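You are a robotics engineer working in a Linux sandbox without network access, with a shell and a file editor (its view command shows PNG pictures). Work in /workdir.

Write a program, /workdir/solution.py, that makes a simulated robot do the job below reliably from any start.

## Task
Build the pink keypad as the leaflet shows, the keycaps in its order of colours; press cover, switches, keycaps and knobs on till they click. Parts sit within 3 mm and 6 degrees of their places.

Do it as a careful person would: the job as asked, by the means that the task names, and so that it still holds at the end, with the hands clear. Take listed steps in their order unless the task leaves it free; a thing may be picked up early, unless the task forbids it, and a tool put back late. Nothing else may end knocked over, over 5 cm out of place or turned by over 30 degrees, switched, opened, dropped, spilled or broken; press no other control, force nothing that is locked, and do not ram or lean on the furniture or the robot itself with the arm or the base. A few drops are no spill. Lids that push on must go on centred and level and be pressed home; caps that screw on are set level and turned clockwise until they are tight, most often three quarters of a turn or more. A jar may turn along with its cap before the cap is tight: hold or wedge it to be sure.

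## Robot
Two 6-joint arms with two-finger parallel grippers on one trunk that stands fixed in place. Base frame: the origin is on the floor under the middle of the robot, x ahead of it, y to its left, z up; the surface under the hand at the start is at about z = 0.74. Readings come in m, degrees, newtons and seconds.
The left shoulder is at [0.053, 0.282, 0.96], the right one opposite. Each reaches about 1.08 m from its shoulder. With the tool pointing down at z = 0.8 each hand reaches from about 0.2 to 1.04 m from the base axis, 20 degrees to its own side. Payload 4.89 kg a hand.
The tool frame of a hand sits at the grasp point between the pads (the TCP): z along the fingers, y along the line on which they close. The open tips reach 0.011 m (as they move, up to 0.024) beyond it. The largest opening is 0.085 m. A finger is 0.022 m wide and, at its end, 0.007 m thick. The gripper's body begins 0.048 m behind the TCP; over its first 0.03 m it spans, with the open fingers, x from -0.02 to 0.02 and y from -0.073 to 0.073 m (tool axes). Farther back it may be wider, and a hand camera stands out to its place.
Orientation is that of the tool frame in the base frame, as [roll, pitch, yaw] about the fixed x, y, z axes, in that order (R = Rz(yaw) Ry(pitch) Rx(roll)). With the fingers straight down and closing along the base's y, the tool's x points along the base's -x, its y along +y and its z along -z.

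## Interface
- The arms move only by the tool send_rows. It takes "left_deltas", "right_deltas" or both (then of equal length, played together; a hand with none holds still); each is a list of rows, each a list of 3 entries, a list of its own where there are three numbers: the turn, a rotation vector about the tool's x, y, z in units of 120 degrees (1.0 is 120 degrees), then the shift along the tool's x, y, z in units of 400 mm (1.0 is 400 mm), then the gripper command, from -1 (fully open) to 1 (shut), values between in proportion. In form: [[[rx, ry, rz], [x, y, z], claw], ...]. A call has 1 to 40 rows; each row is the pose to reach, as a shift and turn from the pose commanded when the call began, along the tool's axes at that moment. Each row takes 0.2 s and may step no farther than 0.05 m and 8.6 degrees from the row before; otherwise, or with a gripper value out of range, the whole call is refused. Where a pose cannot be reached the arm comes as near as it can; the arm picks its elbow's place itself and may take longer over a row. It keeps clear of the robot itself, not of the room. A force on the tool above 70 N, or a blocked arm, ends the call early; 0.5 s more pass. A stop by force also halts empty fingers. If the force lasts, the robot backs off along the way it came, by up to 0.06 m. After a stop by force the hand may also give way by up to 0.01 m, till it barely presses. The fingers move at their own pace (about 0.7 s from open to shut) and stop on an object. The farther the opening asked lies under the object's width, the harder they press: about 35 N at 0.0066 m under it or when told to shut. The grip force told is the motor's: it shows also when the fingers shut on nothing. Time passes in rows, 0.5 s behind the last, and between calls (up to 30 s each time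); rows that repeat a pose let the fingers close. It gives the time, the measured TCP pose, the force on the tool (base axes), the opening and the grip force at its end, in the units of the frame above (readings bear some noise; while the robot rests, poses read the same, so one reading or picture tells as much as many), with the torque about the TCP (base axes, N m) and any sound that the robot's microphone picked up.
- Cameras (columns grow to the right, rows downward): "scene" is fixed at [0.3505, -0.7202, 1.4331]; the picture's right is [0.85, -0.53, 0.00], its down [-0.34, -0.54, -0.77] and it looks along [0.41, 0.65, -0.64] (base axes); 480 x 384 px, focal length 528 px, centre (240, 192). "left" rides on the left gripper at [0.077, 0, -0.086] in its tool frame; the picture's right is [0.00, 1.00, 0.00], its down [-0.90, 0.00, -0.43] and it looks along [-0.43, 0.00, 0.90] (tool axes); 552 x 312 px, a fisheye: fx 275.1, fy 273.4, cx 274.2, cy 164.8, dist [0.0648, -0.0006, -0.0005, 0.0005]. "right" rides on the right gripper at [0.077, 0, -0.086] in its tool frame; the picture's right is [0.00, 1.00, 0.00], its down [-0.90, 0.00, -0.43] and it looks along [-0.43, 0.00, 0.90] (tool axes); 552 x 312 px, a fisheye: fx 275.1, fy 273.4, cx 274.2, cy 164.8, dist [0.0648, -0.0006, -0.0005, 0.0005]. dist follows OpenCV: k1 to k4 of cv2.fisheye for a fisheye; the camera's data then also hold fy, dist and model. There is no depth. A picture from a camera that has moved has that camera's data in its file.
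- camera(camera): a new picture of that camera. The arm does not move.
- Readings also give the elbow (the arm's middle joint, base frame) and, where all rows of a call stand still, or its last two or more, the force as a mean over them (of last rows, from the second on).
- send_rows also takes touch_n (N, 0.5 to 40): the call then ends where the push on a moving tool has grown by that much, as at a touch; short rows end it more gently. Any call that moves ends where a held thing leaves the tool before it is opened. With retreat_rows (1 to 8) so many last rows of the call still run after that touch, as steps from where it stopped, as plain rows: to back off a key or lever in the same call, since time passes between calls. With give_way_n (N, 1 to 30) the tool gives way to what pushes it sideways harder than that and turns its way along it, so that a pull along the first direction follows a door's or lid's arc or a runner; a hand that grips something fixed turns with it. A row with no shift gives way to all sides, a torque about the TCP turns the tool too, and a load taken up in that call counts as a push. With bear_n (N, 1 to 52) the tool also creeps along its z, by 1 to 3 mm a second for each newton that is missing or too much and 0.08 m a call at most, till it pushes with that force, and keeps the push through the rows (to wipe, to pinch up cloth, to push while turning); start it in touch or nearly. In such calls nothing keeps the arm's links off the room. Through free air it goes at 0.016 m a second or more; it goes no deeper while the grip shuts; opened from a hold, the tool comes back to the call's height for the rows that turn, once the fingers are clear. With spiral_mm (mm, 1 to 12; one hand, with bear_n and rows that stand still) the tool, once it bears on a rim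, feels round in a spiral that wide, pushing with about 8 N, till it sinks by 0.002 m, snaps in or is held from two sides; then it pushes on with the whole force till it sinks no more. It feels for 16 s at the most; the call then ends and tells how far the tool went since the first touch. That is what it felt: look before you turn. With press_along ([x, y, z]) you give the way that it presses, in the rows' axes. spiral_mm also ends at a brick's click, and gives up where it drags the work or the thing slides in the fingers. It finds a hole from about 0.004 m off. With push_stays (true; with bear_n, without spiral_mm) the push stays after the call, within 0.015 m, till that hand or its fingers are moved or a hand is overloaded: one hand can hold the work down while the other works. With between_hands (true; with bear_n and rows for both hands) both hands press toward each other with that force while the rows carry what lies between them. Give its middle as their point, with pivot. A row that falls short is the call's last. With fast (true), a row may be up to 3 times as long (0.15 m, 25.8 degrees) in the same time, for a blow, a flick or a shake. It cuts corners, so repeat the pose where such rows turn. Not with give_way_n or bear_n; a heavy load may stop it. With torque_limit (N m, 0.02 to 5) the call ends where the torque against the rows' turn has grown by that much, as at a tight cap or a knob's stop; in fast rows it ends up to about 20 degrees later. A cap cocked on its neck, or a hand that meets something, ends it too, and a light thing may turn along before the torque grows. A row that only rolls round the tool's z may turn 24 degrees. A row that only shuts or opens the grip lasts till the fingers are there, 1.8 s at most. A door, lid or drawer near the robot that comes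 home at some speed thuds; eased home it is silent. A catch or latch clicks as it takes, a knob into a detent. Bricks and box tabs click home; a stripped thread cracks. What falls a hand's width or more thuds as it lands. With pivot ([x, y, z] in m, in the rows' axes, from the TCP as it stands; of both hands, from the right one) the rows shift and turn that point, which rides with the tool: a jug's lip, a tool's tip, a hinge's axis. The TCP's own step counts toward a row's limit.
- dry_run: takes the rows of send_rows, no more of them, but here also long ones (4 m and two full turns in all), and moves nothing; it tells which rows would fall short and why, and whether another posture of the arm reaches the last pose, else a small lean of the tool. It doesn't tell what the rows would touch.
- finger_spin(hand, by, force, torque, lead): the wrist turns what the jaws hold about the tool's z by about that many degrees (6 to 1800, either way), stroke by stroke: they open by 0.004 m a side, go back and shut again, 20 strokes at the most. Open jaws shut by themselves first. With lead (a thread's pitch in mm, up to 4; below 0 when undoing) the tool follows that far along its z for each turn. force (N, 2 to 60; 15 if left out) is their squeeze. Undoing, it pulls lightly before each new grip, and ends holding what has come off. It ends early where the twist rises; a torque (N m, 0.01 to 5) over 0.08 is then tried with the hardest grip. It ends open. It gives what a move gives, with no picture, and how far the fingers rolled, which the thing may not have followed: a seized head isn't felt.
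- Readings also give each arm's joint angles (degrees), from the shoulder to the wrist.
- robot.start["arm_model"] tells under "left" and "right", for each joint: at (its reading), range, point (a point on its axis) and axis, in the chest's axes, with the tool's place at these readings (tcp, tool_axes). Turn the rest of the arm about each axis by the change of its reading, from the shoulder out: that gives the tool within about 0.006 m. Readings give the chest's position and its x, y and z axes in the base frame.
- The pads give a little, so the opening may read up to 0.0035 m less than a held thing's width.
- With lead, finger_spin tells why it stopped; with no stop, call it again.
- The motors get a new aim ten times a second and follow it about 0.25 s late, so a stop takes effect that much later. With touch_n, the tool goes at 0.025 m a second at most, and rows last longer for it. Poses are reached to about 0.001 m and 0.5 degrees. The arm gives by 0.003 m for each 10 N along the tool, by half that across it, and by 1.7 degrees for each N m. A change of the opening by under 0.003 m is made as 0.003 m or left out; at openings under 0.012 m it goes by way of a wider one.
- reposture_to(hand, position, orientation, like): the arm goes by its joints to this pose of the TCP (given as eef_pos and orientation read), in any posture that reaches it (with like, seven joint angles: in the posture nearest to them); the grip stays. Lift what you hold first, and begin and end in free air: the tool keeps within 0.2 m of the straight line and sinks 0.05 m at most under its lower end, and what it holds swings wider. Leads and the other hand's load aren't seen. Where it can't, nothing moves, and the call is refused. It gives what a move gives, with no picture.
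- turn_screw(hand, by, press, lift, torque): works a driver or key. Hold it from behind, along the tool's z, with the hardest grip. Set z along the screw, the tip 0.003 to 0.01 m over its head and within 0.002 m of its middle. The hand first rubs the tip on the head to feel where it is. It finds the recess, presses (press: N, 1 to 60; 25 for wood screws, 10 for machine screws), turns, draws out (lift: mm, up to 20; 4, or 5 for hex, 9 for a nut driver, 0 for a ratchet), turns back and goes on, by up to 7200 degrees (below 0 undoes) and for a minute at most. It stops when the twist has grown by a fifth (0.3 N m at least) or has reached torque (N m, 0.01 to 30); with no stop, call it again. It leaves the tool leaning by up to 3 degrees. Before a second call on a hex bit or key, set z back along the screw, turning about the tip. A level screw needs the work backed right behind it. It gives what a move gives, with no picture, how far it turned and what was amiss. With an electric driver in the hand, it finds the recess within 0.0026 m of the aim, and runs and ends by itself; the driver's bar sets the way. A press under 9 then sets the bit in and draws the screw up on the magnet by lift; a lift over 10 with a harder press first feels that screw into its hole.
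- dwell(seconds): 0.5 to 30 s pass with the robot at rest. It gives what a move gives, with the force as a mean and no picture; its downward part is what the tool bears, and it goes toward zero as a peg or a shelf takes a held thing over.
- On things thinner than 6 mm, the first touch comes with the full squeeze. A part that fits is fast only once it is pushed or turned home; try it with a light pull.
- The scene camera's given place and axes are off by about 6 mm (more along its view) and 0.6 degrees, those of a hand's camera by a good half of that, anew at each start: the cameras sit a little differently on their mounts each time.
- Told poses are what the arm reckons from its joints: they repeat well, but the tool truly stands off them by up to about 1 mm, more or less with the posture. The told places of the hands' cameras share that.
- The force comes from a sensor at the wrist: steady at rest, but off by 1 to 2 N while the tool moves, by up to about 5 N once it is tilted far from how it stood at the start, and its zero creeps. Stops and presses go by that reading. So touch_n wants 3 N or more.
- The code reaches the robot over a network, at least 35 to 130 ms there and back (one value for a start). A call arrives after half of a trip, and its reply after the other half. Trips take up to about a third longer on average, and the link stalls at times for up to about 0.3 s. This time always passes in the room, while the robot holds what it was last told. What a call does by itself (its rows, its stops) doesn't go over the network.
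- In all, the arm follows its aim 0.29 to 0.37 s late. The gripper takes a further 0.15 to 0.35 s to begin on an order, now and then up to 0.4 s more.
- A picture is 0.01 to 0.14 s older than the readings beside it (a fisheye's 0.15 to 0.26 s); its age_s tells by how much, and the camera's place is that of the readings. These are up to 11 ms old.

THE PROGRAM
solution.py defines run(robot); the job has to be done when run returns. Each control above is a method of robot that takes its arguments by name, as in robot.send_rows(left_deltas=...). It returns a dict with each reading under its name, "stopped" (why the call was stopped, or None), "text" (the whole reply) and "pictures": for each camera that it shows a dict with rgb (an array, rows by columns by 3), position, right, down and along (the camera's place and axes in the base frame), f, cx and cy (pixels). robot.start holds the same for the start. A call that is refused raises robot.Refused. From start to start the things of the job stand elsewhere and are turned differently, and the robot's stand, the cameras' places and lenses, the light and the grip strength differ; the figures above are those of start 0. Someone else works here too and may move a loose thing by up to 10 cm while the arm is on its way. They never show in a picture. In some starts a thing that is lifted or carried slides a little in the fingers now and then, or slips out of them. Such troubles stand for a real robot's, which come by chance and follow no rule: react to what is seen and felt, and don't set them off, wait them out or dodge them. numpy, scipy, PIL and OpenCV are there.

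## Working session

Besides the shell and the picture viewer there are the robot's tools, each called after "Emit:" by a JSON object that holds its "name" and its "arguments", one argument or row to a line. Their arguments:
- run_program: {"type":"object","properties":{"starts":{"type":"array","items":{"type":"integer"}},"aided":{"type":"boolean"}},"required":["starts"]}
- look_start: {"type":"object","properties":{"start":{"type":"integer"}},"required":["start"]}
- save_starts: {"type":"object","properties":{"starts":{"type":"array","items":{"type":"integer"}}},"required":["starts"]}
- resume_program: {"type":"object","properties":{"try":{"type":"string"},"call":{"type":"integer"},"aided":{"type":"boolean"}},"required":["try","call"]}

Start 0 reads:
time: 0.0
left_eef_pos: [0.6061, 0.2599, 0.9976]
left_orientation: [180.0, 0.0, 180.0]
left_ft_force: [0.0, 0.0, 0.0]
left_torque: [0.0, 0.0, 0.0]
left_grip_width: 0.0851
left_grip_force: 0.0
left_joint angles: [2.7, 11.6, 0.0, 98.8, 110.4, 90.0, 2.7]
left_elbow: [0.1449, 0.409, 1.376]
right_eef_pos: [0.5149, -0.2216, 1.027]
right_orientation: [-179.9, 0.1, -180.0]
right_ft_force: [0.0, 0.0, 0.0]
right_torque: [0.0, 0.0, 0.0]
right_grip_width: 0.0851
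right_grip_force: 0.1
right_joint angles: [7.9, 0.4, 0.0, 106.8, 107.3, 90.1, 7.9]
right_elbow: [0.062, -0.4129, 1.3852]
chest position: [0.0, -0.0001, 0.96]
chest axes: [[1.0, 0.0, 0.0], [0.0, 1.0, 0.0], [0.0, 0.0, 1.0]]
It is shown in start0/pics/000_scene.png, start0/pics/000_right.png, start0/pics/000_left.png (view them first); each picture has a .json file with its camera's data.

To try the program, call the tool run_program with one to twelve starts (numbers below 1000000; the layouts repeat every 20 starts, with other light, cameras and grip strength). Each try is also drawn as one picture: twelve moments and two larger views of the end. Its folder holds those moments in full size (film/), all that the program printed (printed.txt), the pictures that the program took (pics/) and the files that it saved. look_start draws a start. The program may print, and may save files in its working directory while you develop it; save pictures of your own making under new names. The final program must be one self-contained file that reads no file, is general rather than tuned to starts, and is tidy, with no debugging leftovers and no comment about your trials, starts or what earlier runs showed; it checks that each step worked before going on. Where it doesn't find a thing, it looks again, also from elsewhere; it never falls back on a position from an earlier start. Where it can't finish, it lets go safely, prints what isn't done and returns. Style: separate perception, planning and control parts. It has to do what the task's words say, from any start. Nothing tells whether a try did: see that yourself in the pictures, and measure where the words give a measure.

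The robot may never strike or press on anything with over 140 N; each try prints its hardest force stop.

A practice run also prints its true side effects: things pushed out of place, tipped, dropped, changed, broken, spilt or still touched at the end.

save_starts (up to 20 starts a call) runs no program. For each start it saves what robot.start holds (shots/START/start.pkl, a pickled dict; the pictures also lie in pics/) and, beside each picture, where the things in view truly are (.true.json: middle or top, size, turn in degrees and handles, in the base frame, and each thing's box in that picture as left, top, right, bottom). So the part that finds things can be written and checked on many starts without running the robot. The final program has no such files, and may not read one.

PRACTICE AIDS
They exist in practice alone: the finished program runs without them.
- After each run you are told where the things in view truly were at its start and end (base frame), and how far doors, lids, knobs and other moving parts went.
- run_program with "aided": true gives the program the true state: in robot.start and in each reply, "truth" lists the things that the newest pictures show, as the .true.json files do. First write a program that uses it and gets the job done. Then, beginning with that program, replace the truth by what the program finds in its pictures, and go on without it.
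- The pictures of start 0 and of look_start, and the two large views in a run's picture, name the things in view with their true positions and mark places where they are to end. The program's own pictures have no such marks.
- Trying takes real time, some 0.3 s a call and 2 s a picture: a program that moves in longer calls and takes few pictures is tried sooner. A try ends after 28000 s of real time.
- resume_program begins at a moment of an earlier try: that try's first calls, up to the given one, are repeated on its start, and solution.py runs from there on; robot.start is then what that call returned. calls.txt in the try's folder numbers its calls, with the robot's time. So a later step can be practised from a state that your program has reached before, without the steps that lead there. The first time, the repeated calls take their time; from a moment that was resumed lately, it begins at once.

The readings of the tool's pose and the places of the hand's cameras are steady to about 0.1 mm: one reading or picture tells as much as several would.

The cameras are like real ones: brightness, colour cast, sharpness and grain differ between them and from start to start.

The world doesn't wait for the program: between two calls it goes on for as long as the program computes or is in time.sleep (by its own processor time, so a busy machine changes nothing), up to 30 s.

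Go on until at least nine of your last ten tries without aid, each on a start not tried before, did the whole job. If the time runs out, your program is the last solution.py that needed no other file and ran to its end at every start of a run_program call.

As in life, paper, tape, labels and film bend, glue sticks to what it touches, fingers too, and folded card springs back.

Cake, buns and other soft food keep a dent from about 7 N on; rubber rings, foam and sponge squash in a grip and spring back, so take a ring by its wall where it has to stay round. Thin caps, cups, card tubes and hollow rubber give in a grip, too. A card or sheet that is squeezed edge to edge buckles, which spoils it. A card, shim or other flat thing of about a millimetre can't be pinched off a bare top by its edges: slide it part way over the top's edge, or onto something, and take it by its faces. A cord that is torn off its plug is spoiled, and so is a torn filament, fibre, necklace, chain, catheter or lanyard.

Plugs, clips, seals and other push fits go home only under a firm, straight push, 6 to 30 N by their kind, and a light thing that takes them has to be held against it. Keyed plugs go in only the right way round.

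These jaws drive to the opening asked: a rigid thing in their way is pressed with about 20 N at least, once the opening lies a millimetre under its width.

```bash
cd /workdir; ls -laR . | head -50; cat start0/pics/*.json; nproc; free -g; python3 -c "import cv2, scipy, numpy; print(cv2.__version__, scipy.__version__, numpy.__version__)"
```

```text
.:
total 16
drwxr-xr-x  4 agent agent 4096 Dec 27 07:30 .
drwxr-xr-x 22 root  root  4096 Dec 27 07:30 ..
drwxr-xr-x  2 agent agent 4096 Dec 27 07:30 pics
drwxr-xr-x  3 agent agent 4096 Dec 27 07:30 start0

./pics:
total 8
drwxr-xr-x 2 agent agent 4096 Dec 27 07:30 .
drwxr-xr-x 4 agent agent 4096 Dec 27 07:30 ..

./start0:
total 12
drwxr-xr-x 3 agent agent 4096 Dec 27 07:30 .
drwxr-xr-x 4 agent agent 4096 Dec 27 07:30 ..
drwxr-xr-x 2 agent agent 4096 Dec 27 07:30 pics

./start0/pics:
total 836
drwxr-xr-x 2 agent agent   4096 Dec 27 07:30 .
drwxr-xr-x 3 agent agent   4096 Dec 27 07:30 ..
-rw-r--r-- 1 agent agent    271 Jan  1  1970 000_left.json
-rw-r--r-- 1 agent agent 269224 Jan  1  1970 000_left.png
-rw-r--r-- 1 agent agent    271 Jan  1  1970 000_right.json
-rw-r--r-- 1 agent agent 244013 Jan  1  1970 000_right.png
-rw-r--r-- 1 agent agent    198 Jan  1  1970 000_scene.json
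-rw-r--r-- 1 agent agent 317419 Jan  1  1970 000_scene.png
{"position": [0.5289, 0.2604, 1.0848], "right": [-0.0014, 1.0, 0.0008], "down": [0.9027, 0.001, 0.4303], "along": [0.4303, 0.0013, -0.9027], "f": 275.1, "cx": 274.2, "cy": 164.8, "fy": 273.4, "dist": [0.0648, -0.0006, -0.0005, 0.0005], "model": "fisheye", "age_s": 0.174}{"position": [0.4384, -0.2218, 1.1128], "right": [-0.0015, 1.0, -0.0], "down": [0.9023, 0.0014, 0.4311], "along": [0.4311, 0.0007, -0.9023], "f": 275.1, "cx": 274.2, "cy": 164.8, "fy": 273.4, "dist": [0.0648, -0.0006, -0.0005, 0.0005], "model": "fisheye", "age_s": 0.183}{"position": [0.3505, -0.7202, 1.4331], "right": [0.8487, -0.5288, 0.0], "down": [-0.3387, -0.5435, -0.768], "along": [0.4062, 0.6518, -0.6404], "f": 527.5, "cx": 240.0, "cy": 192.0, "age_s": 0.036}2
               total        used        free      shared  buff/cache   available
Mem:               3           0           3           0           0           3
Swap:              0           0           0
4.12.0 1.16.1 2.3.5
```

View /workdir/start0/pics/000_scene.png

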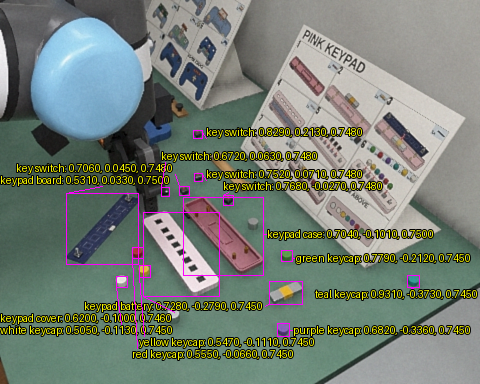

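View /workdir/start0/pics/000_left.png

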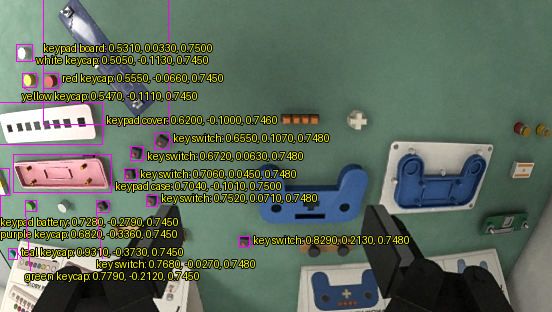

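View /workdir/start0/pics/000_right.png

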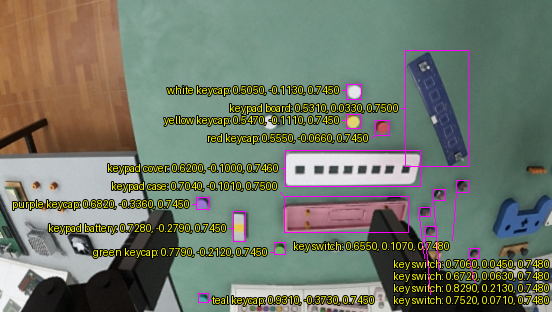

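Emit:
{"name": "save_starts", "arguments": {
  "starts": [0,1,2,3,4,5,6,7,8,9,10,11,12,13,14,15,16,17,18,19]
}}

```text
shots/0: start.pkl, pics/000_scene.true.json, pics/000_right.true.json, pics/000_left.true.json
shots/1: start.pkl, pics/000_scene.true.json, pics/000_right.true.json, pics/000_left.true.json
shots/2: start.pkl, pics/000_scene.true.json, pics/000_right.true.json, pics/000_left.true.json
shots/3: start.pkl, pics/000_scene.true.json, pics/000_right.true.json, pics/000_left.true.json
shots/4: start.pkl, pics/000_scene.true.json, pics/000_right.true.json, pics/000_left.true.json
shots/5: start.pkl, pics/000_scene.true.json, pics/000_right.true.json, pics/000_left.true.json
shots/6: start.pkl, pics/000_scene.true.json, pics/000_right.true.json, pics/000_left.true.json
shots/7: start.pkl, pics/000_scene.true.json, pics/000_right.true.json, pics/000_left.true.json
shots/8: start.pkl, pics/000_scene.true.json, pics/000_right.true.json, pics/000_left.true.json
shots/9: start.pkl, pics/000_scene.true.json, pics/000_right.true.json, pics/000_left.true.json
shots/10: start.pkl, pics/000_scene.true.json, pics/000_right.true.json, pics/000_left.true.json
shots/11: start.pkl, pics/000_scene.true.json, pics/000_right.true.json, pics/000_left.true.json
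shots/12: start.pkl, pics/000_scene.true.json, pics/000_right.true.json, pics/000_left.true.json
shots/13: start.pkl, pics/000_scene.true.json, pics/000_right.true.json, pics/000_left.true.json
shots/14: start.pkl, pics/000_scene.true.json, pics/000_right.true.json, pics/000_left.true.json
shots/15: start.pkl, pics/000_scene.true.json, pics/000_right.true.json, pics/000_left.true.json
shots/16: start.pkl, pics/000_scene.true.json, pics/000_right.true.json, pics/000_left.true.json
shots/17: start.pkl, pics/000_scene.true.json, pics/000_right.true.json, pics/000_left.true.json
shots/18: start.pkl, pics/000_scene.true.json, pics/000_right.true.json, pics/000_left.true.json
shots/19: start.pkl, pics/000_scene.true.json, pics/000_right.true.json, pics/000_left.true.json
```

```bash
cd /workdir; ls shots/0 shots/0/pics; for c in scene right left; do cat shots/0/pics/000_$c.true.json; echo; done; python3 -c "
import pickle
s=pickle.load(open('shots/0/start.pkl','rb'))
for k,v in s.items():
    if k=='pictures':
        for c,p in v.items(): print(c,{a:(b if a!='rgb' else b.shape) for a,b in p.items()})
    else: print(k,repr(v))
"
```

```text
shots/0:
pics
start.pkl

shots/0/pics:
000_left.json
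000_left.png
000_left.true.json
000_right.json
000_right.png
000_right.true.json
000_scene.json
000_scene.png
000_scene.true.json
{"time_s": 0.0, "things": [{"name": "keypad case", "centre": [0.704, -0.101, 0.75], "size": [0.208, 0.057, 0.02], "yaw": -88.0, "tilt": 0, "foot_top_z": [0.74, 0.76], "box": [183, 197, 263, 275]}, {"name": "keypad battery", "centre": [0.728, -0.279, 0.745], "size": [0.056, 0.018, 0.011], "yaw": -3.0, "tilt": 0, "foot_top_z": [0.74, 0.751], "box": [269, 281, 302, 304]}, {"name": "keypad board", "centre": [0.531, 0.033, 0.75], "size": [0.192, 0.04, 0.02], "yaw": -145.0, "tilt": 0, "foot_top_z": [0.74, 0.76], "box": [66, 193, 138, 264]}, {"name": "keypad cover", "centre": [0.62, -0.1, 0.746], "size": [0.208, 0.052, 0.011], "yaw": -90.0, "tilt": 0, "foot_top_z": [0.74, 0.751], "box": [143, 212, 219, 296]}, {"name": "key switch", "centre": [0.655, 0.107, 0.748], "size": [0.016, 0.016, 0.015], "yaw": 141.0, "tilt": 0, "foot_top_z": [0.74, 0.755]}, {"name": "white keycap", "centre": [0.505, -0.113, 0.745], "size": [0.018, 0.018, 0.01], "yaw": 86.0, "tilt": 0, "foot_top_z": [0.74, 0.75], "box": [116, 276, 127, 287]}, {"name": "key switch", "centre": [0.706, 0.045, 0.748], "size": [0.016, 0.016, 0.015], "yaw": 89.0, "tilt": 0, "foot_top_z": [0.74, 0.755], "box": [179, 186, 189, 195]}, {"name": "yellow keycap", "centre": [0.547, -0.111, 0.745], "size": [0.018, 0.018, 0.01], "yaw": 161.0, "tilt": 0, "foot_top_z": [0.74, 0.75], "box": [139, 265, 150, 277]}, {"name": "key switch", "centre": [0.672, 0.063, 0.748], "size": [0.016, 0.016, 0.015], "yaw": -24.0, "tilt": 0, "foot_top_z": [0.74, 0.755], "box": [161, 187, 169, 196]}, {"name": "teal keycap", "centre": [0.931, -0.373, 0.745], "size": [0.018, 0.018, 0.01], "yaw": -1.0, "tilt": 0, "foot_top_z": [0.74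, 0.75], "box": [407, 275, 419, 287]}, {"name": "key switch", "centre": [0.829, 0.213, 0.748], "size": [0.016, 0.016, 0.015], "yaw": -95.0, "tilt": 0, "foot_top_z": [0.74, 0.755], "box": [193, 130, 202, 138]}, {"name": "purple keycap", "centre": [0.682, -0.336, 0.745], "size": [0.018, 0.018, 0.01], "yaw": 155.0, "tilt": 0, "foot_top_z": [0.74, 0.75], "box": [277, 323, 289, 336]}, {"name": "key switch", "centre": [0.768, -0.027, 0.748], "size": [0.016, 0.016, 0.015], "yaw": -71.0, "tilt": 0, "foot_top_z": [0.74, 0.755], "box": [223, 195, 233, 205]}, {"name": "red keycap", "centre": [0.555, -0.066, 0.745], "size": [0.018, 0.018, 0.01], "yaw": 157.0, "tilt": 0, "foot_top_z": [0.74, 0.75], "box": [132, 247, 143, 258]}, {"name": "key switch", "centre": [0.752, 0.071, 0.748], "size": [0.016, 0.016, 0.015], "yaw": -104.0, "tilt": 0, "foot_top_z": [0.74, 0.755], "box": [194, 173, 202, 181]}, {"name": "green keycap", "centre": [0.779, -0.212, 0.745], "size": [0.018, 0.018, 0.01], "yaw": 73.0, "tilt": 0, "foot_top_z": [0.74, 0.75], "box": [281, 250, 292, 261]}]}
{"time_s": 0.0, "things": [{"name": "keypad case", "centre": [0.704, -0.101, 0.75], "size": [0.208, 0.057, 0.02], "yaw": -88.0, "tilt": 0, "foot_top_z": [0.74, 0.76], "box": [284, 196, 408, 232]}, {"name": "keypad battery", "centre": [0.728, -0.279, 0.745], "size": [0.056, 0.018, 0.011], "yaw": -3.0, "tilt": 0, "foot_top_z": [0.74, 0.751], "box": [233, 211, 245, 241]}, {"name": "keypad board", "centre": [0.531, 0.033, 0.75], "size": [0.192, 0.04, 0.02], "yaw": -145.0, "tilt": 0, "foot_top_z": [0.74, 0.76], "box": [405, 50, 468, 166]}, {"name": "keypad cover", "centre": [0.62, -0.1, 0.746], "size": [0.208, 0.052, 0.011], "yaw": -90.0, "tilt": 0, "foot_top_z": [0.74, 0.751], "box": [285, 150, 420, 186]}, {"name": "key switch",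 "centre": [0.655, 0.107, 0.748], "size": [0.016, 0.016, 0.015], "yaw": 141.0, "tilt": 0, "foot_top_z": [0.74, 0.755], "box": [456, 180, 468, 192]}, {"name": "white keycap", "centre": [0.505, -0.113, 0.745], "size": [0.018, 0.018, 0.01], "yaw": 86.0, "tilt": 0, "foot_top_z": [0.74, 0.75], "box": [346, 84, 361, 99]}, {"name": "key switch", "centre": [0.706, 0.045, 0.748], "size": [0.016, 0.016, 0.015], "yaw": 89.0, "tilt": 0, "foot_top_z": [0.74, 0.755], "box": [419, 207, 430, 216]}, {"name": "yellow keycap", "centre": [0.547, -0.111, 0.745], "size": [0.018, 0.018, 0.01], "yaw": 161.0, "tilt": 0, "foot_top_z": [0.74, 0.75], "box": [346, 114, 360, 128]}, {"name": "key switch", "centre": [0.672, 0.063, 0.748], "size": [0.016, 0.016, 0.015], "yaw": -24.0, "tilt": 0, "foot_top_z": [0.74, 0.755], "box": [433, 189, 445, 200]}, {"name": "teal keycap", "centre": [0.931, -0.373, 0.745], "size": [0.018, 0.018, 0.01], "yaw": -1.0, "tilt": 0, "foot_top_z": [0.74, 0.75], "box": [198, 293, 208, 302]}, {"name": "key switch", "centre": [0.829, 0.213, 0.748], "size": [0.016, 0.016, 0.015], "yaw": -95.0, "tilt": 0, "foot_top_z": [0.74, 0.755], "box": [469, 248, 479, 258]}, {"name": "purple keycap", "centre": [0.682, -0.336, 0.745], "size": [0.018, 0.018, 0.01], "yaw": 155.0, "tilt": 0, "foot_top_z": [0.74, 0.75], "box": [196, 197, 209, 209]}, {"name": "key switch", "centre": [0.768, -0.027, 0.748], "size": [0.016, 0.016, 0.015], "yaw": -71.0, "tilt": 0, "foot_top_z": [0.74, 0.755]}, {"name": "red keycap", "centre": [0.555, -0.066, 0.745], "size": [0.018, 0.018, 0.01], "yaw": 157.0, "tilt": 0, "foot_top_z": [0.74, 0.75], "box": [375, 120, 389, 135]}, {"name": "key switch", "centre": [0.752, 0.071, 0.748], "size": [0.016, 0.016, 0.015], "yaw": -104.0, "tilt": 0, "foot_top_z": [0.74, 0.755],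 "box": [425, 226, 436, 236]}, {"name": "green keycap", "centre": [0.779, -0.212, 0.745], "size": [0.018, 0.018, 0.01], "yaw": 73.0, "tilt": 0, "foot_top_z": [0.74, 0.75], "box": [274, 242, 285, 254]}]}
{"time_s": 0.0, "things": [{"name": "keypad case", "centre": [0.704, -0.101, 0.75], "size": [0.208, 0.057, 0.02], "yaw": -88.0, "tilt": 0, "foot_top_z": [0.74, 0.76], "box": [13, 154, 111, 192]}, {"name": "keypad battery", "centre": [0.728, -0.279, 0.745], "size": [0.056, 0.018, 0.011], "yaw": -3.0, "tilt": 0, "foot_top_z": [0.74, 0.751], "box": [-8, 168, 9, 195]}, {"name": "keypad board", "centre": [0.531, 0.033, 0.75], "size": [0.192, 0.04, 0.02], "yaw": -145.0, "tilt": 0, "foot_top_z": [0.74, 0.76], "box": [43, -23, 168, 124]}, {"name": "keypad cover", "centre": [0.62, -0.1, 0.746], "size": [0.208, 0.052, 0.011], "yaw": -90.0, "tilt": 0, "foot_top_z": [0.74, 0.751], "box": [-2, 102, 102, 144]}, {"name": "key switch", "centre": [0.655, 0.107, 0.748], "size": [0.016, 0.016, 0.015], "yaw": 141.0, "tilt": 0, "foot_top_z": [0.74, 0.755], "box": [154, 133, 169, 149]}, {"name": "white keycap", "centre": [0.505, -0.113, 0.745], "size": [0.018, 0.018, 0.01], "yaw": 86.0, "tilt": 0, "foot_top_z": [0.74, 0.75], "box": [16, 44, 32, 61]}, {"name": "key switch", "centre": [0.706, 0.045, 0.748], "size": [0.016, 0.016, 0.015], "yaw": 89.0, "tilt": 0, "foot_top_z": [0.74, 0.755], "box": [124, 168, 136, 180]}, {"name": "yellow keycap", "centre": [0.547, -0.111, 0.745], "size": [0.018, 0.018, 0.01], "yaw": 161.0, "tilt": 0, "foot_top_z": [0.74, 0.75], "box": [22, 73, 36, 87]}, {"name": "key switch", "centre": [0.672, 0.063, 0.748], "size": [0.016, 0.016, 0.015], "yaw": -24.0, "tilt": 0, "foot_top_z": [0.74, 0.755], "box": [130, 146, 143, 160]}, {"name": "teal keycap", "centre": [0.931, -0.373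, 0.745], "size": [0.018, 0.018, 0.01], "yaw": -1.0, "tilt": 0, "foot_top_z": [0.74, 0.75], "box": [8, 248, 17, 259]}, {"name": "key switch", "centre": [0.829, 0.213, 0.748], "size": [0.016, 0.016, 0.015], "yaw": -95.0, "tilt": 0, "foot_top_z": [0.74, 0.755], "box": [239, 236, 249, 247]}, {"name": "purple keycap", "centre": [0.682, -0.336, 0.745], "size": [0.018, 0.018, 0.01], "yaw": 155.0, "tilt": 0, "foot_top_z": [0.74, 0.75], "box": [-27, 156, -18, 166]}, {"name": "key switch", "centre": [0.768, -0.027, 0.748], "size": [0.016, 0.016, 0.015], "yaw": -71.0, "tilt": 0, "foot_top_z": [0.74, 0.755], "box": [96, 200, 108, 212]}, {"name": "red keycap", "centre": [0.555, -0.066, 0.745], "size": [0.018, 0.018, 0.01], "yaw": 157.0, "tilt": 0, "foot_top_z": [0.74, 0.75], "box": [43, 73, 58, 88]}, {"name": "key switch", "centre": [0.752, 0.071, 0.748], "size": [0.016, 0.016, 0.015], "yaw": -104.0, "tilt": 0, "foot_top_z": [0.74, 0.755], "box": [146, 195, 157, 206]}, {"name": "green keycap", "centre": [0.779, -0.212, 0.745], "size": [0.018, 0.018, 0.01], "yaw": 73.0, "tilt": 0, "foot_top_z": [0.74, 0.75], "box": [25, 200, 36, 211]}]}
stopped None
text 'time: 0.0\nleft_eef_pos: [0.6061, 0.2599, 0.9976]\nleft_orientation: [180.0, 0.0, 180.0]\nleft_ft_force: [0.0, 0.0, 0.0]\nleft_torque: [0.0, 0.0, 0.0]\nleft_grip_width: 0.0851\nleft_grip_force: 0.0\nleft_joint angles: [2.7, 11.6, 0.0, 98.8, 110.4, 90.0, 2.7]\nleft_elbow: [0.1449, 0.409, 1.376]\nright_eef_pos: [0.5149, -0.2216, 1.027]\nright_orientation: [-179.9, 0.1, -180.0]\nright_ft_force: [0.0, 0.0, 0.0]\nright_torque: [0.0, 0.0, 0.0]\nright_grip_width: 0.0851\nright_grip_force: 0.1\nright_joint angles: [7.9, 0.4, 0.0, 106.8, 107.3, 90.1, 7.9]\nright_elbow: [0.062, -0.4129, 1.3852]\nchest position: [0.0, -0.0001, 0.96]\nchest axes: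 [[1.0, 0.0, 0.0], [0.0, 1.0, 0.0], [0.0, 0.0, 1.0]]'
time 0.0
left_eef_pos [0.6061, 0.2599, 0.9976]
left_orientation [180.0, 0.0, 180.0]
left_ft_force [0.0, 0.0, 0.0]
left_torque [0.0, 0.0, 0.0]
left_grip_width 0.0851
left_grip_force 0.0
left_joint angles [2.7, 11.6, 0.0, 98.8, 110.4, 90.0, 2.7]
left_elbow [0.1449, 0.409, 1.376]
right_eef_pos [0.5149, -0.2216, 1.027]
right_orientation [-179.9, 0.1, -180.0]
right_ft_force [0.0, 0.0, 0.0]
right_torque [0.0, 0.0, 0.0]
right_grip_width 0.0851
right_grip_force 0.1
right_joint angles [7.9, 0.4, 0.0, 106.8, 107.3, 90.1, 7.9]
right_elbow [0.062, -0.4129, 1.3852]
chest position [0.0, -0.0001, 0.96]
chest axes [[1.0, 0.0, 0.0], [0.0, 1.0, 0.0], [0.0, 0.0, 1.0]]
scene {'position': array([ 0.3505, -0.7202,  1.4331]), 'right': array([ 0.8487, -0.5288,  0.    ]), 'down': array([-0.3387, -0.5435, -0.768 ]), 'along': array([ 0.4062,  0.6518, -0.6404]), 'f': 527.5, 'cx': 240.0, 'cy': 192.0, 'age_s': 0.036, 'rgb': (384, 480, 3)}
right {'position': array([ 0.4384, -0.2218,  1.1128]), 'right': array([-0.0015,  1.    , -0.    ]), 'down': array([0.9023, 0.0014, 0.4311]), 'along': array([ 4.311e-01,  7.000e-04, -9.023e-01]), 'f': 275.1, 'cx': 274.2, 'cy': 164.8, 'fy': 273.4, 'dist': array([ 0.0648, -0.0006, -0.0005,  0.0005]), 'model': 'fisheye', 'age_s': 0.183, 'rgb': (312, 552, 3)}
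left {'position': array([0.5289, 0.2604, 1.0848]), 'right': array([-1.4e-03,  1.0e+00,  8.0e-04]), 'down': array([0.9027, 0.001 , 0.4303]), 'along': array([ 0.4303,  0.0013, -0.9027]), 'f': 275.1, 'cx': 274.2, 'cy': 164.8, 'fy': 273.4, 'dist': array([ 0.0648, -0.0006, -0.0005,  0.0005]), 'model': 'fisheye', 'age_s': 0.174, 'rgb': (312, 552, 3)}
arm_model {'left': {'at': [2.7, 11.6, 0.0, 98.81, 110.43, 90.0, 2.73], 'range': [[-170.0, 170.0], [-95.0, 112.0], [0.0, 0.0], [2.0, 164.0], [-66.0, 273.0], [-170.0, 170.0], [-175.0, 175.0]], 'point': [[0.06, 0.42, 0.0], [0.0535, 0.2822, 0.0], [0.0535, 0.2822, 0.0], [0.145, 0.409, 0.4163], [0.512, 0.3917, 0.2796], [0.506, 0.2648, 0.2796], [0.606, 0.2601, 0.1797]], 'axis': [[0.0, 0.0, -1.0], [0.0471, 0.9989, 0.0], [0.0, 0.0, 0.0], [0.0471, 0.9989, 0.0], [-0.0471, -0.9989, 0.0], [0.9989, -0.0471, 0.0004], [-0.0004, 0.0, 1.0]], 'slides': [False, False, False, False, False, False, False], 'tcp': [0.606, 0.2601, 0.0376], 'tool_axes': [[-1.0, -0.0006, -0.0004], [-0.0006, 1.0, 0.0], [0.0004, 0.0, -1.0]]}, 'right': {'at': [7.92, 0.41, 0.0, 106.79, 107.28, 90.07, 7.89], 'range': [[-170.0, 170.0], [-95.0, 112.0], [0.0, 0.0], [2.0, 164.0], [-66.0, 273.0], [-170.0, 170.0], [-175.0, 175.0]], 'point': [[0.06, -0.42, 0.0], [0.041, -0.2833, 0.0], [0.041, -0.2833, 0.0], [0.0621, -0.4126, 0.425], [0.4329, -0.361, 0.309], [0.4154, -0.2352, 0.309], [0.5146, -0.2215, 0.2092]], 'axis': [[0.0, 0.0, 1.0], [-0.1379, 0.9905, 0.0], [0.0, 0.0, 0.0], [-0.1379, 0.9905, 0.0], [0.1379, -0.9905, 0.0], [-0.9905, -0.1379, -0.0013], [0.0015, -0.001, -1.0]], 'slides': [False, False, False, False, False, False, False], 'tcp': [0.5148, -0.2217, 0.0671], 'tool_axes': [[-1.0, -0.0006, -0.0015], [-0.0006, 1.0, -0.001], [0.0015, -0.001, -1.0]]}}
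```

```bash
cd /workdir; mkdir -p viz; cat > montage.py <<'E'
import sys, cv2, numpy as np
def montage(files, cols, out, scale=1.0, labels=None):
    ims=[cv2.imread(f) if isinstance(f,str) else f for f in files]
    ims=[cv2.resize(i,None,fx=scale,fy=scale,interpolation=cv2.INTER_CUBIC if scale>1 else cv2.INTER_AREA) for i in ims]
    h=max(i.shape[0] for i in ims); w=max(i.shape[1] for i in ims)
    rows=(len(ims)+cols-1)//cols
    M=np.zeros((rows*h,cols*w,3),np.uint8)
    for k,i in enumerate(ims):
        i=i.copy()
        if labels: cv2.putText(i,str(labels[k]),(4,16),cv2.FONT_HERSHEY_SIMPLEX,0.55,(0,255,255),1,cv2.LINE_AA)
        M[(k//cols)*h:(k//cols)*h+i.shape[0],(k%cols)*w:(k%cols)*w+i.shape[1]]=i
    cv2.imwrite(out,M)
E
python3 -c "
from montage import *
montage([f'shots/{i}/pics/000_scene.png' for i in range(0,12)],4,'viz/m0.png',1,list(range(12)))
montage([f'shots/{i}/pics/000_scene.png' for i in range(12,20)],4,'viz/m1.png',1,list(range(12,20)))
montage(['shots/0/pics/000_scene.png'],1,'viz/s0.png',3)
"
python3 - <<'E'
import json,glob
for s in range(20):
    th={}
    for c in ['scene','left','right']:
        for t in json.load(open(f'/workdir/shots/{s}/pics/000_{c}.true.json'))['things']:
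            th[(t['name'],tuple(t['centre']))]=t
    print('==',s, len(th))
    print('; '.join(f"{t['name'].replace('keypad ','').replace('key switch','sw').replace(' keycap','')} {t['centre'][0]:.2f},{t['centre'][1]:.2f},{t['yaw']:.0f}"+(f" {t['size']} z{t['foot_top_z']}" if 'keypad' in t['name'] or 'knob' in t['name'] else '') for t in th.values()))
E
```

```text
== 0 16
case 0.70,-0.10,-88 [0.208, 0.057, 0.02] z[0.74, 0.76]; battery 0.73,-0.28,-3 [0.056, 0.018, 0.011] z[0.74, 0.751]; board 0.53,0.03,-145 [0.192, 0.04, 0.02] z[0.74, 0.76]; cover 0.62,-0.10,-90 [0.208, 0.052, 0.011] z[0.74, 0.751]; sw 0.66,0.11,141; white 0.51,-0.11,86; sw 0.71,0.04,89; yellow 0.55,-0.11,161; sw 0.67,0.06,-24; teal 0.93,-0.37,-1; sw 0.83,0.21,-95; purple 0.68,-0.34,155; sw 0.77,-0.03,-71; red 0.56,-0.07,157; sw 0.75,0.07,-104; green 0.78,-0.21,73
== 1 16
case 0.66,-0.07,-91 [0.208, 0.057, 0.02] z[0.74, 0.76]; battery 0.41,-0.23,129 [0.056, 0.018, 0.011] z[0.74, 0.751]; board 0.47,-0.05,-111 [0.192, 0.04, 0.02] z[0.74, 0.777]; cover 0.59,-0.08,-91 [0.208, 0.052, 0.011] z[0.74, 0.751]; sw 0.73,-0.10,-24; white 0.69,-0.30,42; sw 0.78,-0.05,-72; yellow 0.80,-0.30,5; sw 0.62,0.21,-178; teal 0.83,-0.35,145; sw 0.39,0.06,-160; purple 0.62,-0.26,84; sw 0.72,0.08,43; red 0.68,-0.22,104; green 0.70,-0.37,30; silver knob 0.74,-0.19,45 [0.02, 0.02, 0.015] z[0.74, 0.755]
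== 2 16
case 0.69,-0.07,-94 [0.208, 0.057, 0.02] z[0.74, 0.76]; battery 0.79,-0.27,0 [0.056, 0.018, 0.011] z[0.74, 0.751]; board 0.49,0.19,-167 [0.192, 0.04, 0.02] z[0.74, 0.774]; cover 0.49,0.01,79 [0.208, 0.052, 0.011] z[0.74, 0.751]; sw 0.72,-0.26,138; white 0.99,-0.30,-14; sw 0.82,-0.06,-14; yellow 0.59,-0.27,-85; sw 0.75,0.08,32; teal 0.80,-0.20,-157; sw 0.55,0.17,-38; purple 0.85,-0.29,115; sw 0.49,0.16,12; red 0.62,-0.14,38; sw 0.50,0.29,115; green 0.75,-0.22,-89
== 3 16
case 0.75,-0.12,-86 [0.208, 0.057, 0.02] z[0.74, 0.76]; battery 0.94,-0.38,-160 [0.056, 0.018, 0.011] z[0.74, 0.751]; board 0.72,0.10,-19 [0.192, 0.04, 0.02] z[0.74, 0.766]; cover 0.67,-0.08,-90 [0.208, 0.052, 0.011] z[0.74, 0.751]; sw 0.83,-0.06,-157; white 0.58,-0.12,97; sw 0.52,0.11,89; yellow 0.75,-0.34,167; sw 0.73,0.19,-18; teal 0.86,-0.12,167; sw 0.57,-0.23,-112; purple 0.84,-0.26,-10; sw 0.67,0.16,40; red 0.71,-0.39,81; sw 0.85,-0.19,-85; green 0.84,-0.36,106
== 4 16
case 0.76,-0.05,89 [0.208, 0.057, 0.02] z[0.74, 0.76]; battery 0.75,-0.21,-108 [0.056, 0.018, 0.011] z[0.74, 0.751]; board 0.67,0.17,-179 [0.192, 0.04, 0.02] z[0.74, 0.76]; cover 0.55,-0.06,-8 [0.208, 0.052, 0.011] z[0.74, 0.751]; sw 0.70,0.06,133; white 0.85,-0.27,64; sw 0.84,0.16,52; yellow 0.68,-0.27,-41; sw 0.86,-0.07,157; teal 0.72,-0.31,30; sw 0.63,0.09,-139; purple 0.95,-0.38,-91; sw 0.67,-0.14,177; red 0.88,-0.34,108; sw 0.70,0.02,-87; green 0.58,-0.16,-30
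== 5 16
case 0.59,-0.13,-92 [0.208, 0.057, 0.02] z[0.74, 0.76]; battery 0.68,-0.34,27 [0.056, 0.018, 0.011] z[0.74, 0.751]; board 0.45,0.09,179 [0.192, 0.04, 0.02] z[0.74, 0.76]; cover 0.41,-0.15,-105 [0.208, 0.052, 0.011] z[0.74, 0.751]; sw 0.57,0.07,165; white 0.61,-0.29,140; sw 0.66,0.12,145; yellow 0.55,-0.38,75; sw 0.52,-0.04,165; teal 0.66,-0.03,153; sw 0.63,0.16,90; purple 0.67,-0.45,-121; sw 0.71,0.11,148; red 0.69,-0.13,-123; sw 0.58,0.00,-137; green 0.48,-0.38,126
== 6 16
case 0.69,-0.09,91 [0.208, 0.057, 0.02] z[0.74, 0.76]; battery 0.79,-0.26,-14 [0.056, 0.018, 0.011] z[0.74, 0.751]; board 0.75,0.13,-58 [0.192, 0.04, 0.02] z[0.74, 0.769]; cover 0.49,0.17,124 [0.208, 0.052, 0.011] z[0.74, 0.751]; sw 0.49,-0.04,70; white 0.45,-0.31,102; sw 0.65,0.22,65; yellow 0.60,0.01,-175; sw 0.46,-0.04,156; teal 0.57,-0.31,8; sw 0.56,0.04,-144; purple 0.46,-0.13,-155; sw 0.53,-0.01,170; red 0.79,-0.04,171; sw 0.57,-0.09,-21; green 0.66,-0.35,73
== 7 16
case 0.61,-0.13,-86 [0.208, 0.057, 0.02] z[0.74, 0.76]; battery 0.72,-0.17,40 [0.056, 0.018, 0.011] z[0.74, 0.751]; board 0.46,0.02,18 [0.192, 0.04, 0.02] z[0.74, 0.76]; cover 0.53,-0.17,-89 [0.208, 0.052, 0.011] z[0.74, 0.751]; sw 0.51,0.18,152; white 0.76,-0.28,38; sw 0.39,-0.16,164; yellow 0.62,-0.35,-71; sw 0.73,-0.12,175; teal 0.42,-0.28,-123; sw 0.39,-0.20,154; purple 0.88,-0.41,18; sw 0.40,-0.11,-40; red 0.72,-0.44,-128; sw 0.56,0.11,55; green 0.45,-0.16,-157
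== 8 16
case 0.65,-0.01,88 [0.208, 0.057, 0.02] z[0.74, 0.76]; battery 0.69,-0.16,-8 [0.056, 0.018, 0.011] z[0.74, 0.751]; board 0.67,0.18,-170 [0.192, 0.04, 0.02] z[0.74, 0.76]; cover 0.49,-0.17,59 [0.208, 0.052, 0.011] z[0.74, 0.751]; sw 0.49,0.06,123; white 0.68,-0.23,-11; sw 0.56,0.08,50; yellow 0.64,-0.35,162; sw 0.45,-0.03,119; teal 0.61,-0.22,-54; sw 0.66,0.23,-92; purple 0.74,-0.07,163; sw 0.70,0.22,-13; red 0.48,-0.30,-132; sw 0.45,0.17,130; green 0.78,-0.24,153
== 9 16
case 0.78,-0.14,-88 [0.208, 0.057, 0.02] z[0.74, 0.76]; battery 0.85,-0.40,-144 [0.056, 0.018, 0.011] z[0.74, 0.751]; board 0.56,0.00,-88 [0.192, 0.04, 0.02] z[0.74, 0.76]; cover 0.67,-0.15,-88 [0.208, 0.052, 0.011] z[0.74, 0.751]; sw 0.61,0.02,44; white 0.87,-0.13,-171; sw 0.68,-0.00,147; yellow 0.58,-0.34,79; sw 0.62,0.10,64; teal 0.84,-0.30,99; sw 0.79,0.05,-19; purple 0.69,-0.30,-151; sw 0.81,0.14,-104; red 0.73,0.03,-170; sw 0.59,-0.04,169; green 0.65,-0.30,90
== 10 16
case 0.66,-0.00,-96 [0.208, 0.057, 0.02] z[0.74, 0.76]; battery 0.69,-0.29,-32 [0.056, 0.018, 0.011] z[0.74, 0.751]; board 0.47,0.14,-175 [0.192, 0.04, 0.02] z[0.74, 0.778]; cover 0.57,-0.06,-96 [0.208, 0.052, 0.011] z[0.74, 0.751]; sw 0.65,0.20,-97; white 0.46,-0.31,-141; sw 0.62,0.14,-141; yellow 0.54,-0.20,-163; sw 0.41,0.15,111; teal 0.77,-0.26,11; sw 0.78,-0.01,-91; purple 0.63,-0.27,30; sw 0.70,0.14,-51; red 0.48,-0.16,129; sw 0.70,0.21,-140; green 0.73,-0.08,160
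== 11 16
case 0.60,0.01,-87 [0.208, 0.057, 0.02] z[0.74, 0.76]; battery 0.66,-0.16,5 [0.056, 0.018, 0.011] z[0.74, 0.751]; board 0.44,0.02,-148 [0.192, 0.04, 0.02] z[0.74, 0.783]; cover 0.52,0.00,-93 [0.208, 0.052, 0.011] z[0.74, 0.751]; sw 0.67,0.14,-177; white 0.69,-0.10,-84; sw 0.55,0.20,75; yellow 0.68,-0.20,111; sw 0.54,0.31,8; teal 0.74,-0.15,35; sw 0.71,0.00,61; purple 0.54,-0.14,-150; sw 0.63,0.23,56; red 0.71,-0.26,-47; sw 0.49,0.14,57; green 0.55,-0.29,76
== 12 16
case 0.72,-0.18,-86 [0.208, 0.057, 0.02] z[0.74, 0.76]; battery 0.82,-0.19,61 [0.056, 0.018, 0.011] z[0.74, 0.751]; board 0.61,-0.15,72 [0.192, 0.04, 0.02] z[0.751, 0.771]; cover 0.62,-0.18,-89 [0.208, 0.052, 0.011] z[0.74, 0.751]; sw 0.66,0.22,-91; white 0.50,-0.21,-100; sw 0.69,-0.01,-138; yellow 0.86,-0.40,-6; sw 0.72,0.02,-176; teal 0.90,-0.42,-29; sw 0.62,0.16,-140; purple 0.54,-0.32,-21; sw 0.49,-0.06,162; red 0.83,-0.27,13; sw 0.80,-0.10,169; green 0.45,-0.33,41
== 13 16
case 0.65,-0.12,90 [0.208, 0.057, 0.02] z[0.74, 0.76]; battery 0.60,-0.39,-96 [0.056, 0.018, 0.011] z[0.74, 0.751]; board 0.55,0.14,-174 [0.192, 0.04, 0.02] z[0.74, 0.76]; cover 0.56,-0.11,-92 [0.208, 0.052, 0.011] z[0.74, 0.751]; sw 0.76,0.13,63; white 0.79,-0.32,-109; sw 0.45,0.05,19; yellow 0.50,-0.10,123; sw 0.63,0.04,-132; teal 0.51,-0.22,63; sw 0.77,-0.21,168; purple 0.56,-0.29,163; sw 0.72,-0.26,-24; red 0.66,-0.27,-86; sw 0.46,0.16,-6; green 0.70,-0.30,-137
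== 14 16
case 0.60,-0.11,-90 [0.208, 0.057, 0.02] z[0.74, 0.76]; battery 0.61,-0.31,33 [0.056, 0.018, 0.011] z[0.74, 0.751]; board 0.71,0.13,119 [0.192, 0.04, 0.02] z[0.74, 0.784]; cover 0.51,-0.14,93 [0.208, 0.052, 0.011] z[0.74, 0.751]; sw 0.45,-0.02,-4; white 0.38,-0.29,139; sw 0.40,-0.10,125; yellow 0.67,-0.02,-54; sw 0.39,0.09,47; teal 0.66,-0.16,76; sw 0.71,-0.09,-55; purple 0.72,-0.32,67; sw 0.43,0.02,90; red 0.39,-0.21,-32; sw 0.56,0.14,-51; green 0.53,-0.28,146
== 15 16
case 0.67,0.03,-93 [0.208, 0.057, 0.02] z[0.74, 0.76]; battery 0.79,-0.26,-33 [0.056, 0.018, 0.011] z[0.74, 0.751]; board 0.59,0.23,-153 [0.192, 0.04, 0.02] z[0.74, 0.76]; cover 0.58,-0.03,-86 [0.208, 0.052, 0.011] z[0.74, 0.751]; sw 0.46,0.07,142; white 0.76,-0.12,-93; sw 0.74,-0.01,89; yellow 0.71,-0.29,11; sw 0.75,0.28,-99; teal 0.65,-0.24,42; sw 0.59,-0.20,175; purple 0.65,-0.20,-171; sw 0.50,-0.03,40; red 0.73,-0.18,-134; sw 0.45,-0.03,20; green 0.50,0.01,13
== 16 16
case 0.61,-0.15,-90 [0.208, 0.057, 0.02] z[0.74, 0.76]; battery 0.54,-0.29,-9 [0.056, 0.018, 0.011] z[0.74, 0.751]; board 0.43,-0.07,-135 [0.192, 0.04, 0.02] z[0.74, 0.76]; cover 0.45,-0.16,39 [0.208, 0.052, 0.011] z[0.74, 0.751]; sw 0.55,0.10,-122; white 0.53,-0.38,-136; sw 0.60,0.08,-178; yellow 0.60,-0.01,-120; sw 0.43,0.12,-109; teal 0.60,-0.35,123; sw 0.67,-0.24,-140; purple 0.71,-0.41,-159; sw 0.68,-0.16,-148; red 0.48,-0.44,134; sw 0.66,0.10,-87; green 0.72,-0.36,109
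== 17 16
case 0.60,-0.04,-94 [0.208, 0.057, 0.02] z[0.74, 0.76]; battery 0.70,-0.26,-140 [0.056, 0.018, 0.011] z[0.74, 0.751]; board 0.40,0.20,100 [0.192, 0.04, 0.02] z[0.74, 0.76]; cover 0.47,-0.25,14 [0.208, 0.052, 0.011] z[0.74, 0.751]; sw 0.74,-0.05,172; white 0.42,-0.10,138; sw 0.51,0.17,44; yellow 0.71,-0.10,-25; sw 0.57,0.18,80; teal 0.64,-0.27,-157; sw 0.67,0.14,107; purple 0.75,-0.14,-174; sw 0.47,0.20,-131; red 0.74,-0.34,-103; sw 0.38,0.16,135; green 0.70,-0.14,-170
== 18 16
case 0.60,-0.10,-92 [0.208, 0.057, 0.02] z[0.74, 0.76]; battery 0.64,-0.29,-3 [0.056, 0.018, 0.011] z[0.74, 0.751]; board 0.64,0.12,48 [0.192, 0.04, 0.02] z[0.74, 0.76]; cover 0.52,-0.13,-85 [0.208, 0.052, 0.011] z[0.74, 0.751]; sw 0.48,0.16,-139; white 0.62,-0.34,126; sw 0.52,0.10,-70; yellow 0.71,-0.26,-2; sw 0.73,-0.13,-95; teal 0.49,-0.36,-174; sw 0.60,-0.26,24; purple 0.44,-0.09,18; sw 0.42,0.02,-180; red 0.50,-0.31,80; sw 0.72,-0.08,55; green 0.79,-0.38,180
== 19 16
case 0.65,-0.05,-94 [0.208, 0.057, 0.02] z[0.74, 0.76]; battery 0.73,-0.16,58 [0.056, 0.018, 0.011] z[0.74, 0.751]; board 0.61,0.15,-12 [0.192, 0.04, 0.02] z[0.74, 0.76]; cover 0.52,-0.04,84 [0.208, 0.052, 0.011] z[0.74, 0.751]; sw 0.57,0.25,81; white 0.47,-0.30,168; sw 0.47,0.15,72; yellow 0.61,-0.29,-84; sw 0.58,-0.12,-93; teal 0.57,-0.17,-113; sw 0.64,0.24,-102; purple 0.40,-0.25,-31; sw 0.62,0.08,102; red 0.44,-0.00,77; sw 0.50,0.29,175; green 0.59,0.05,108
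```

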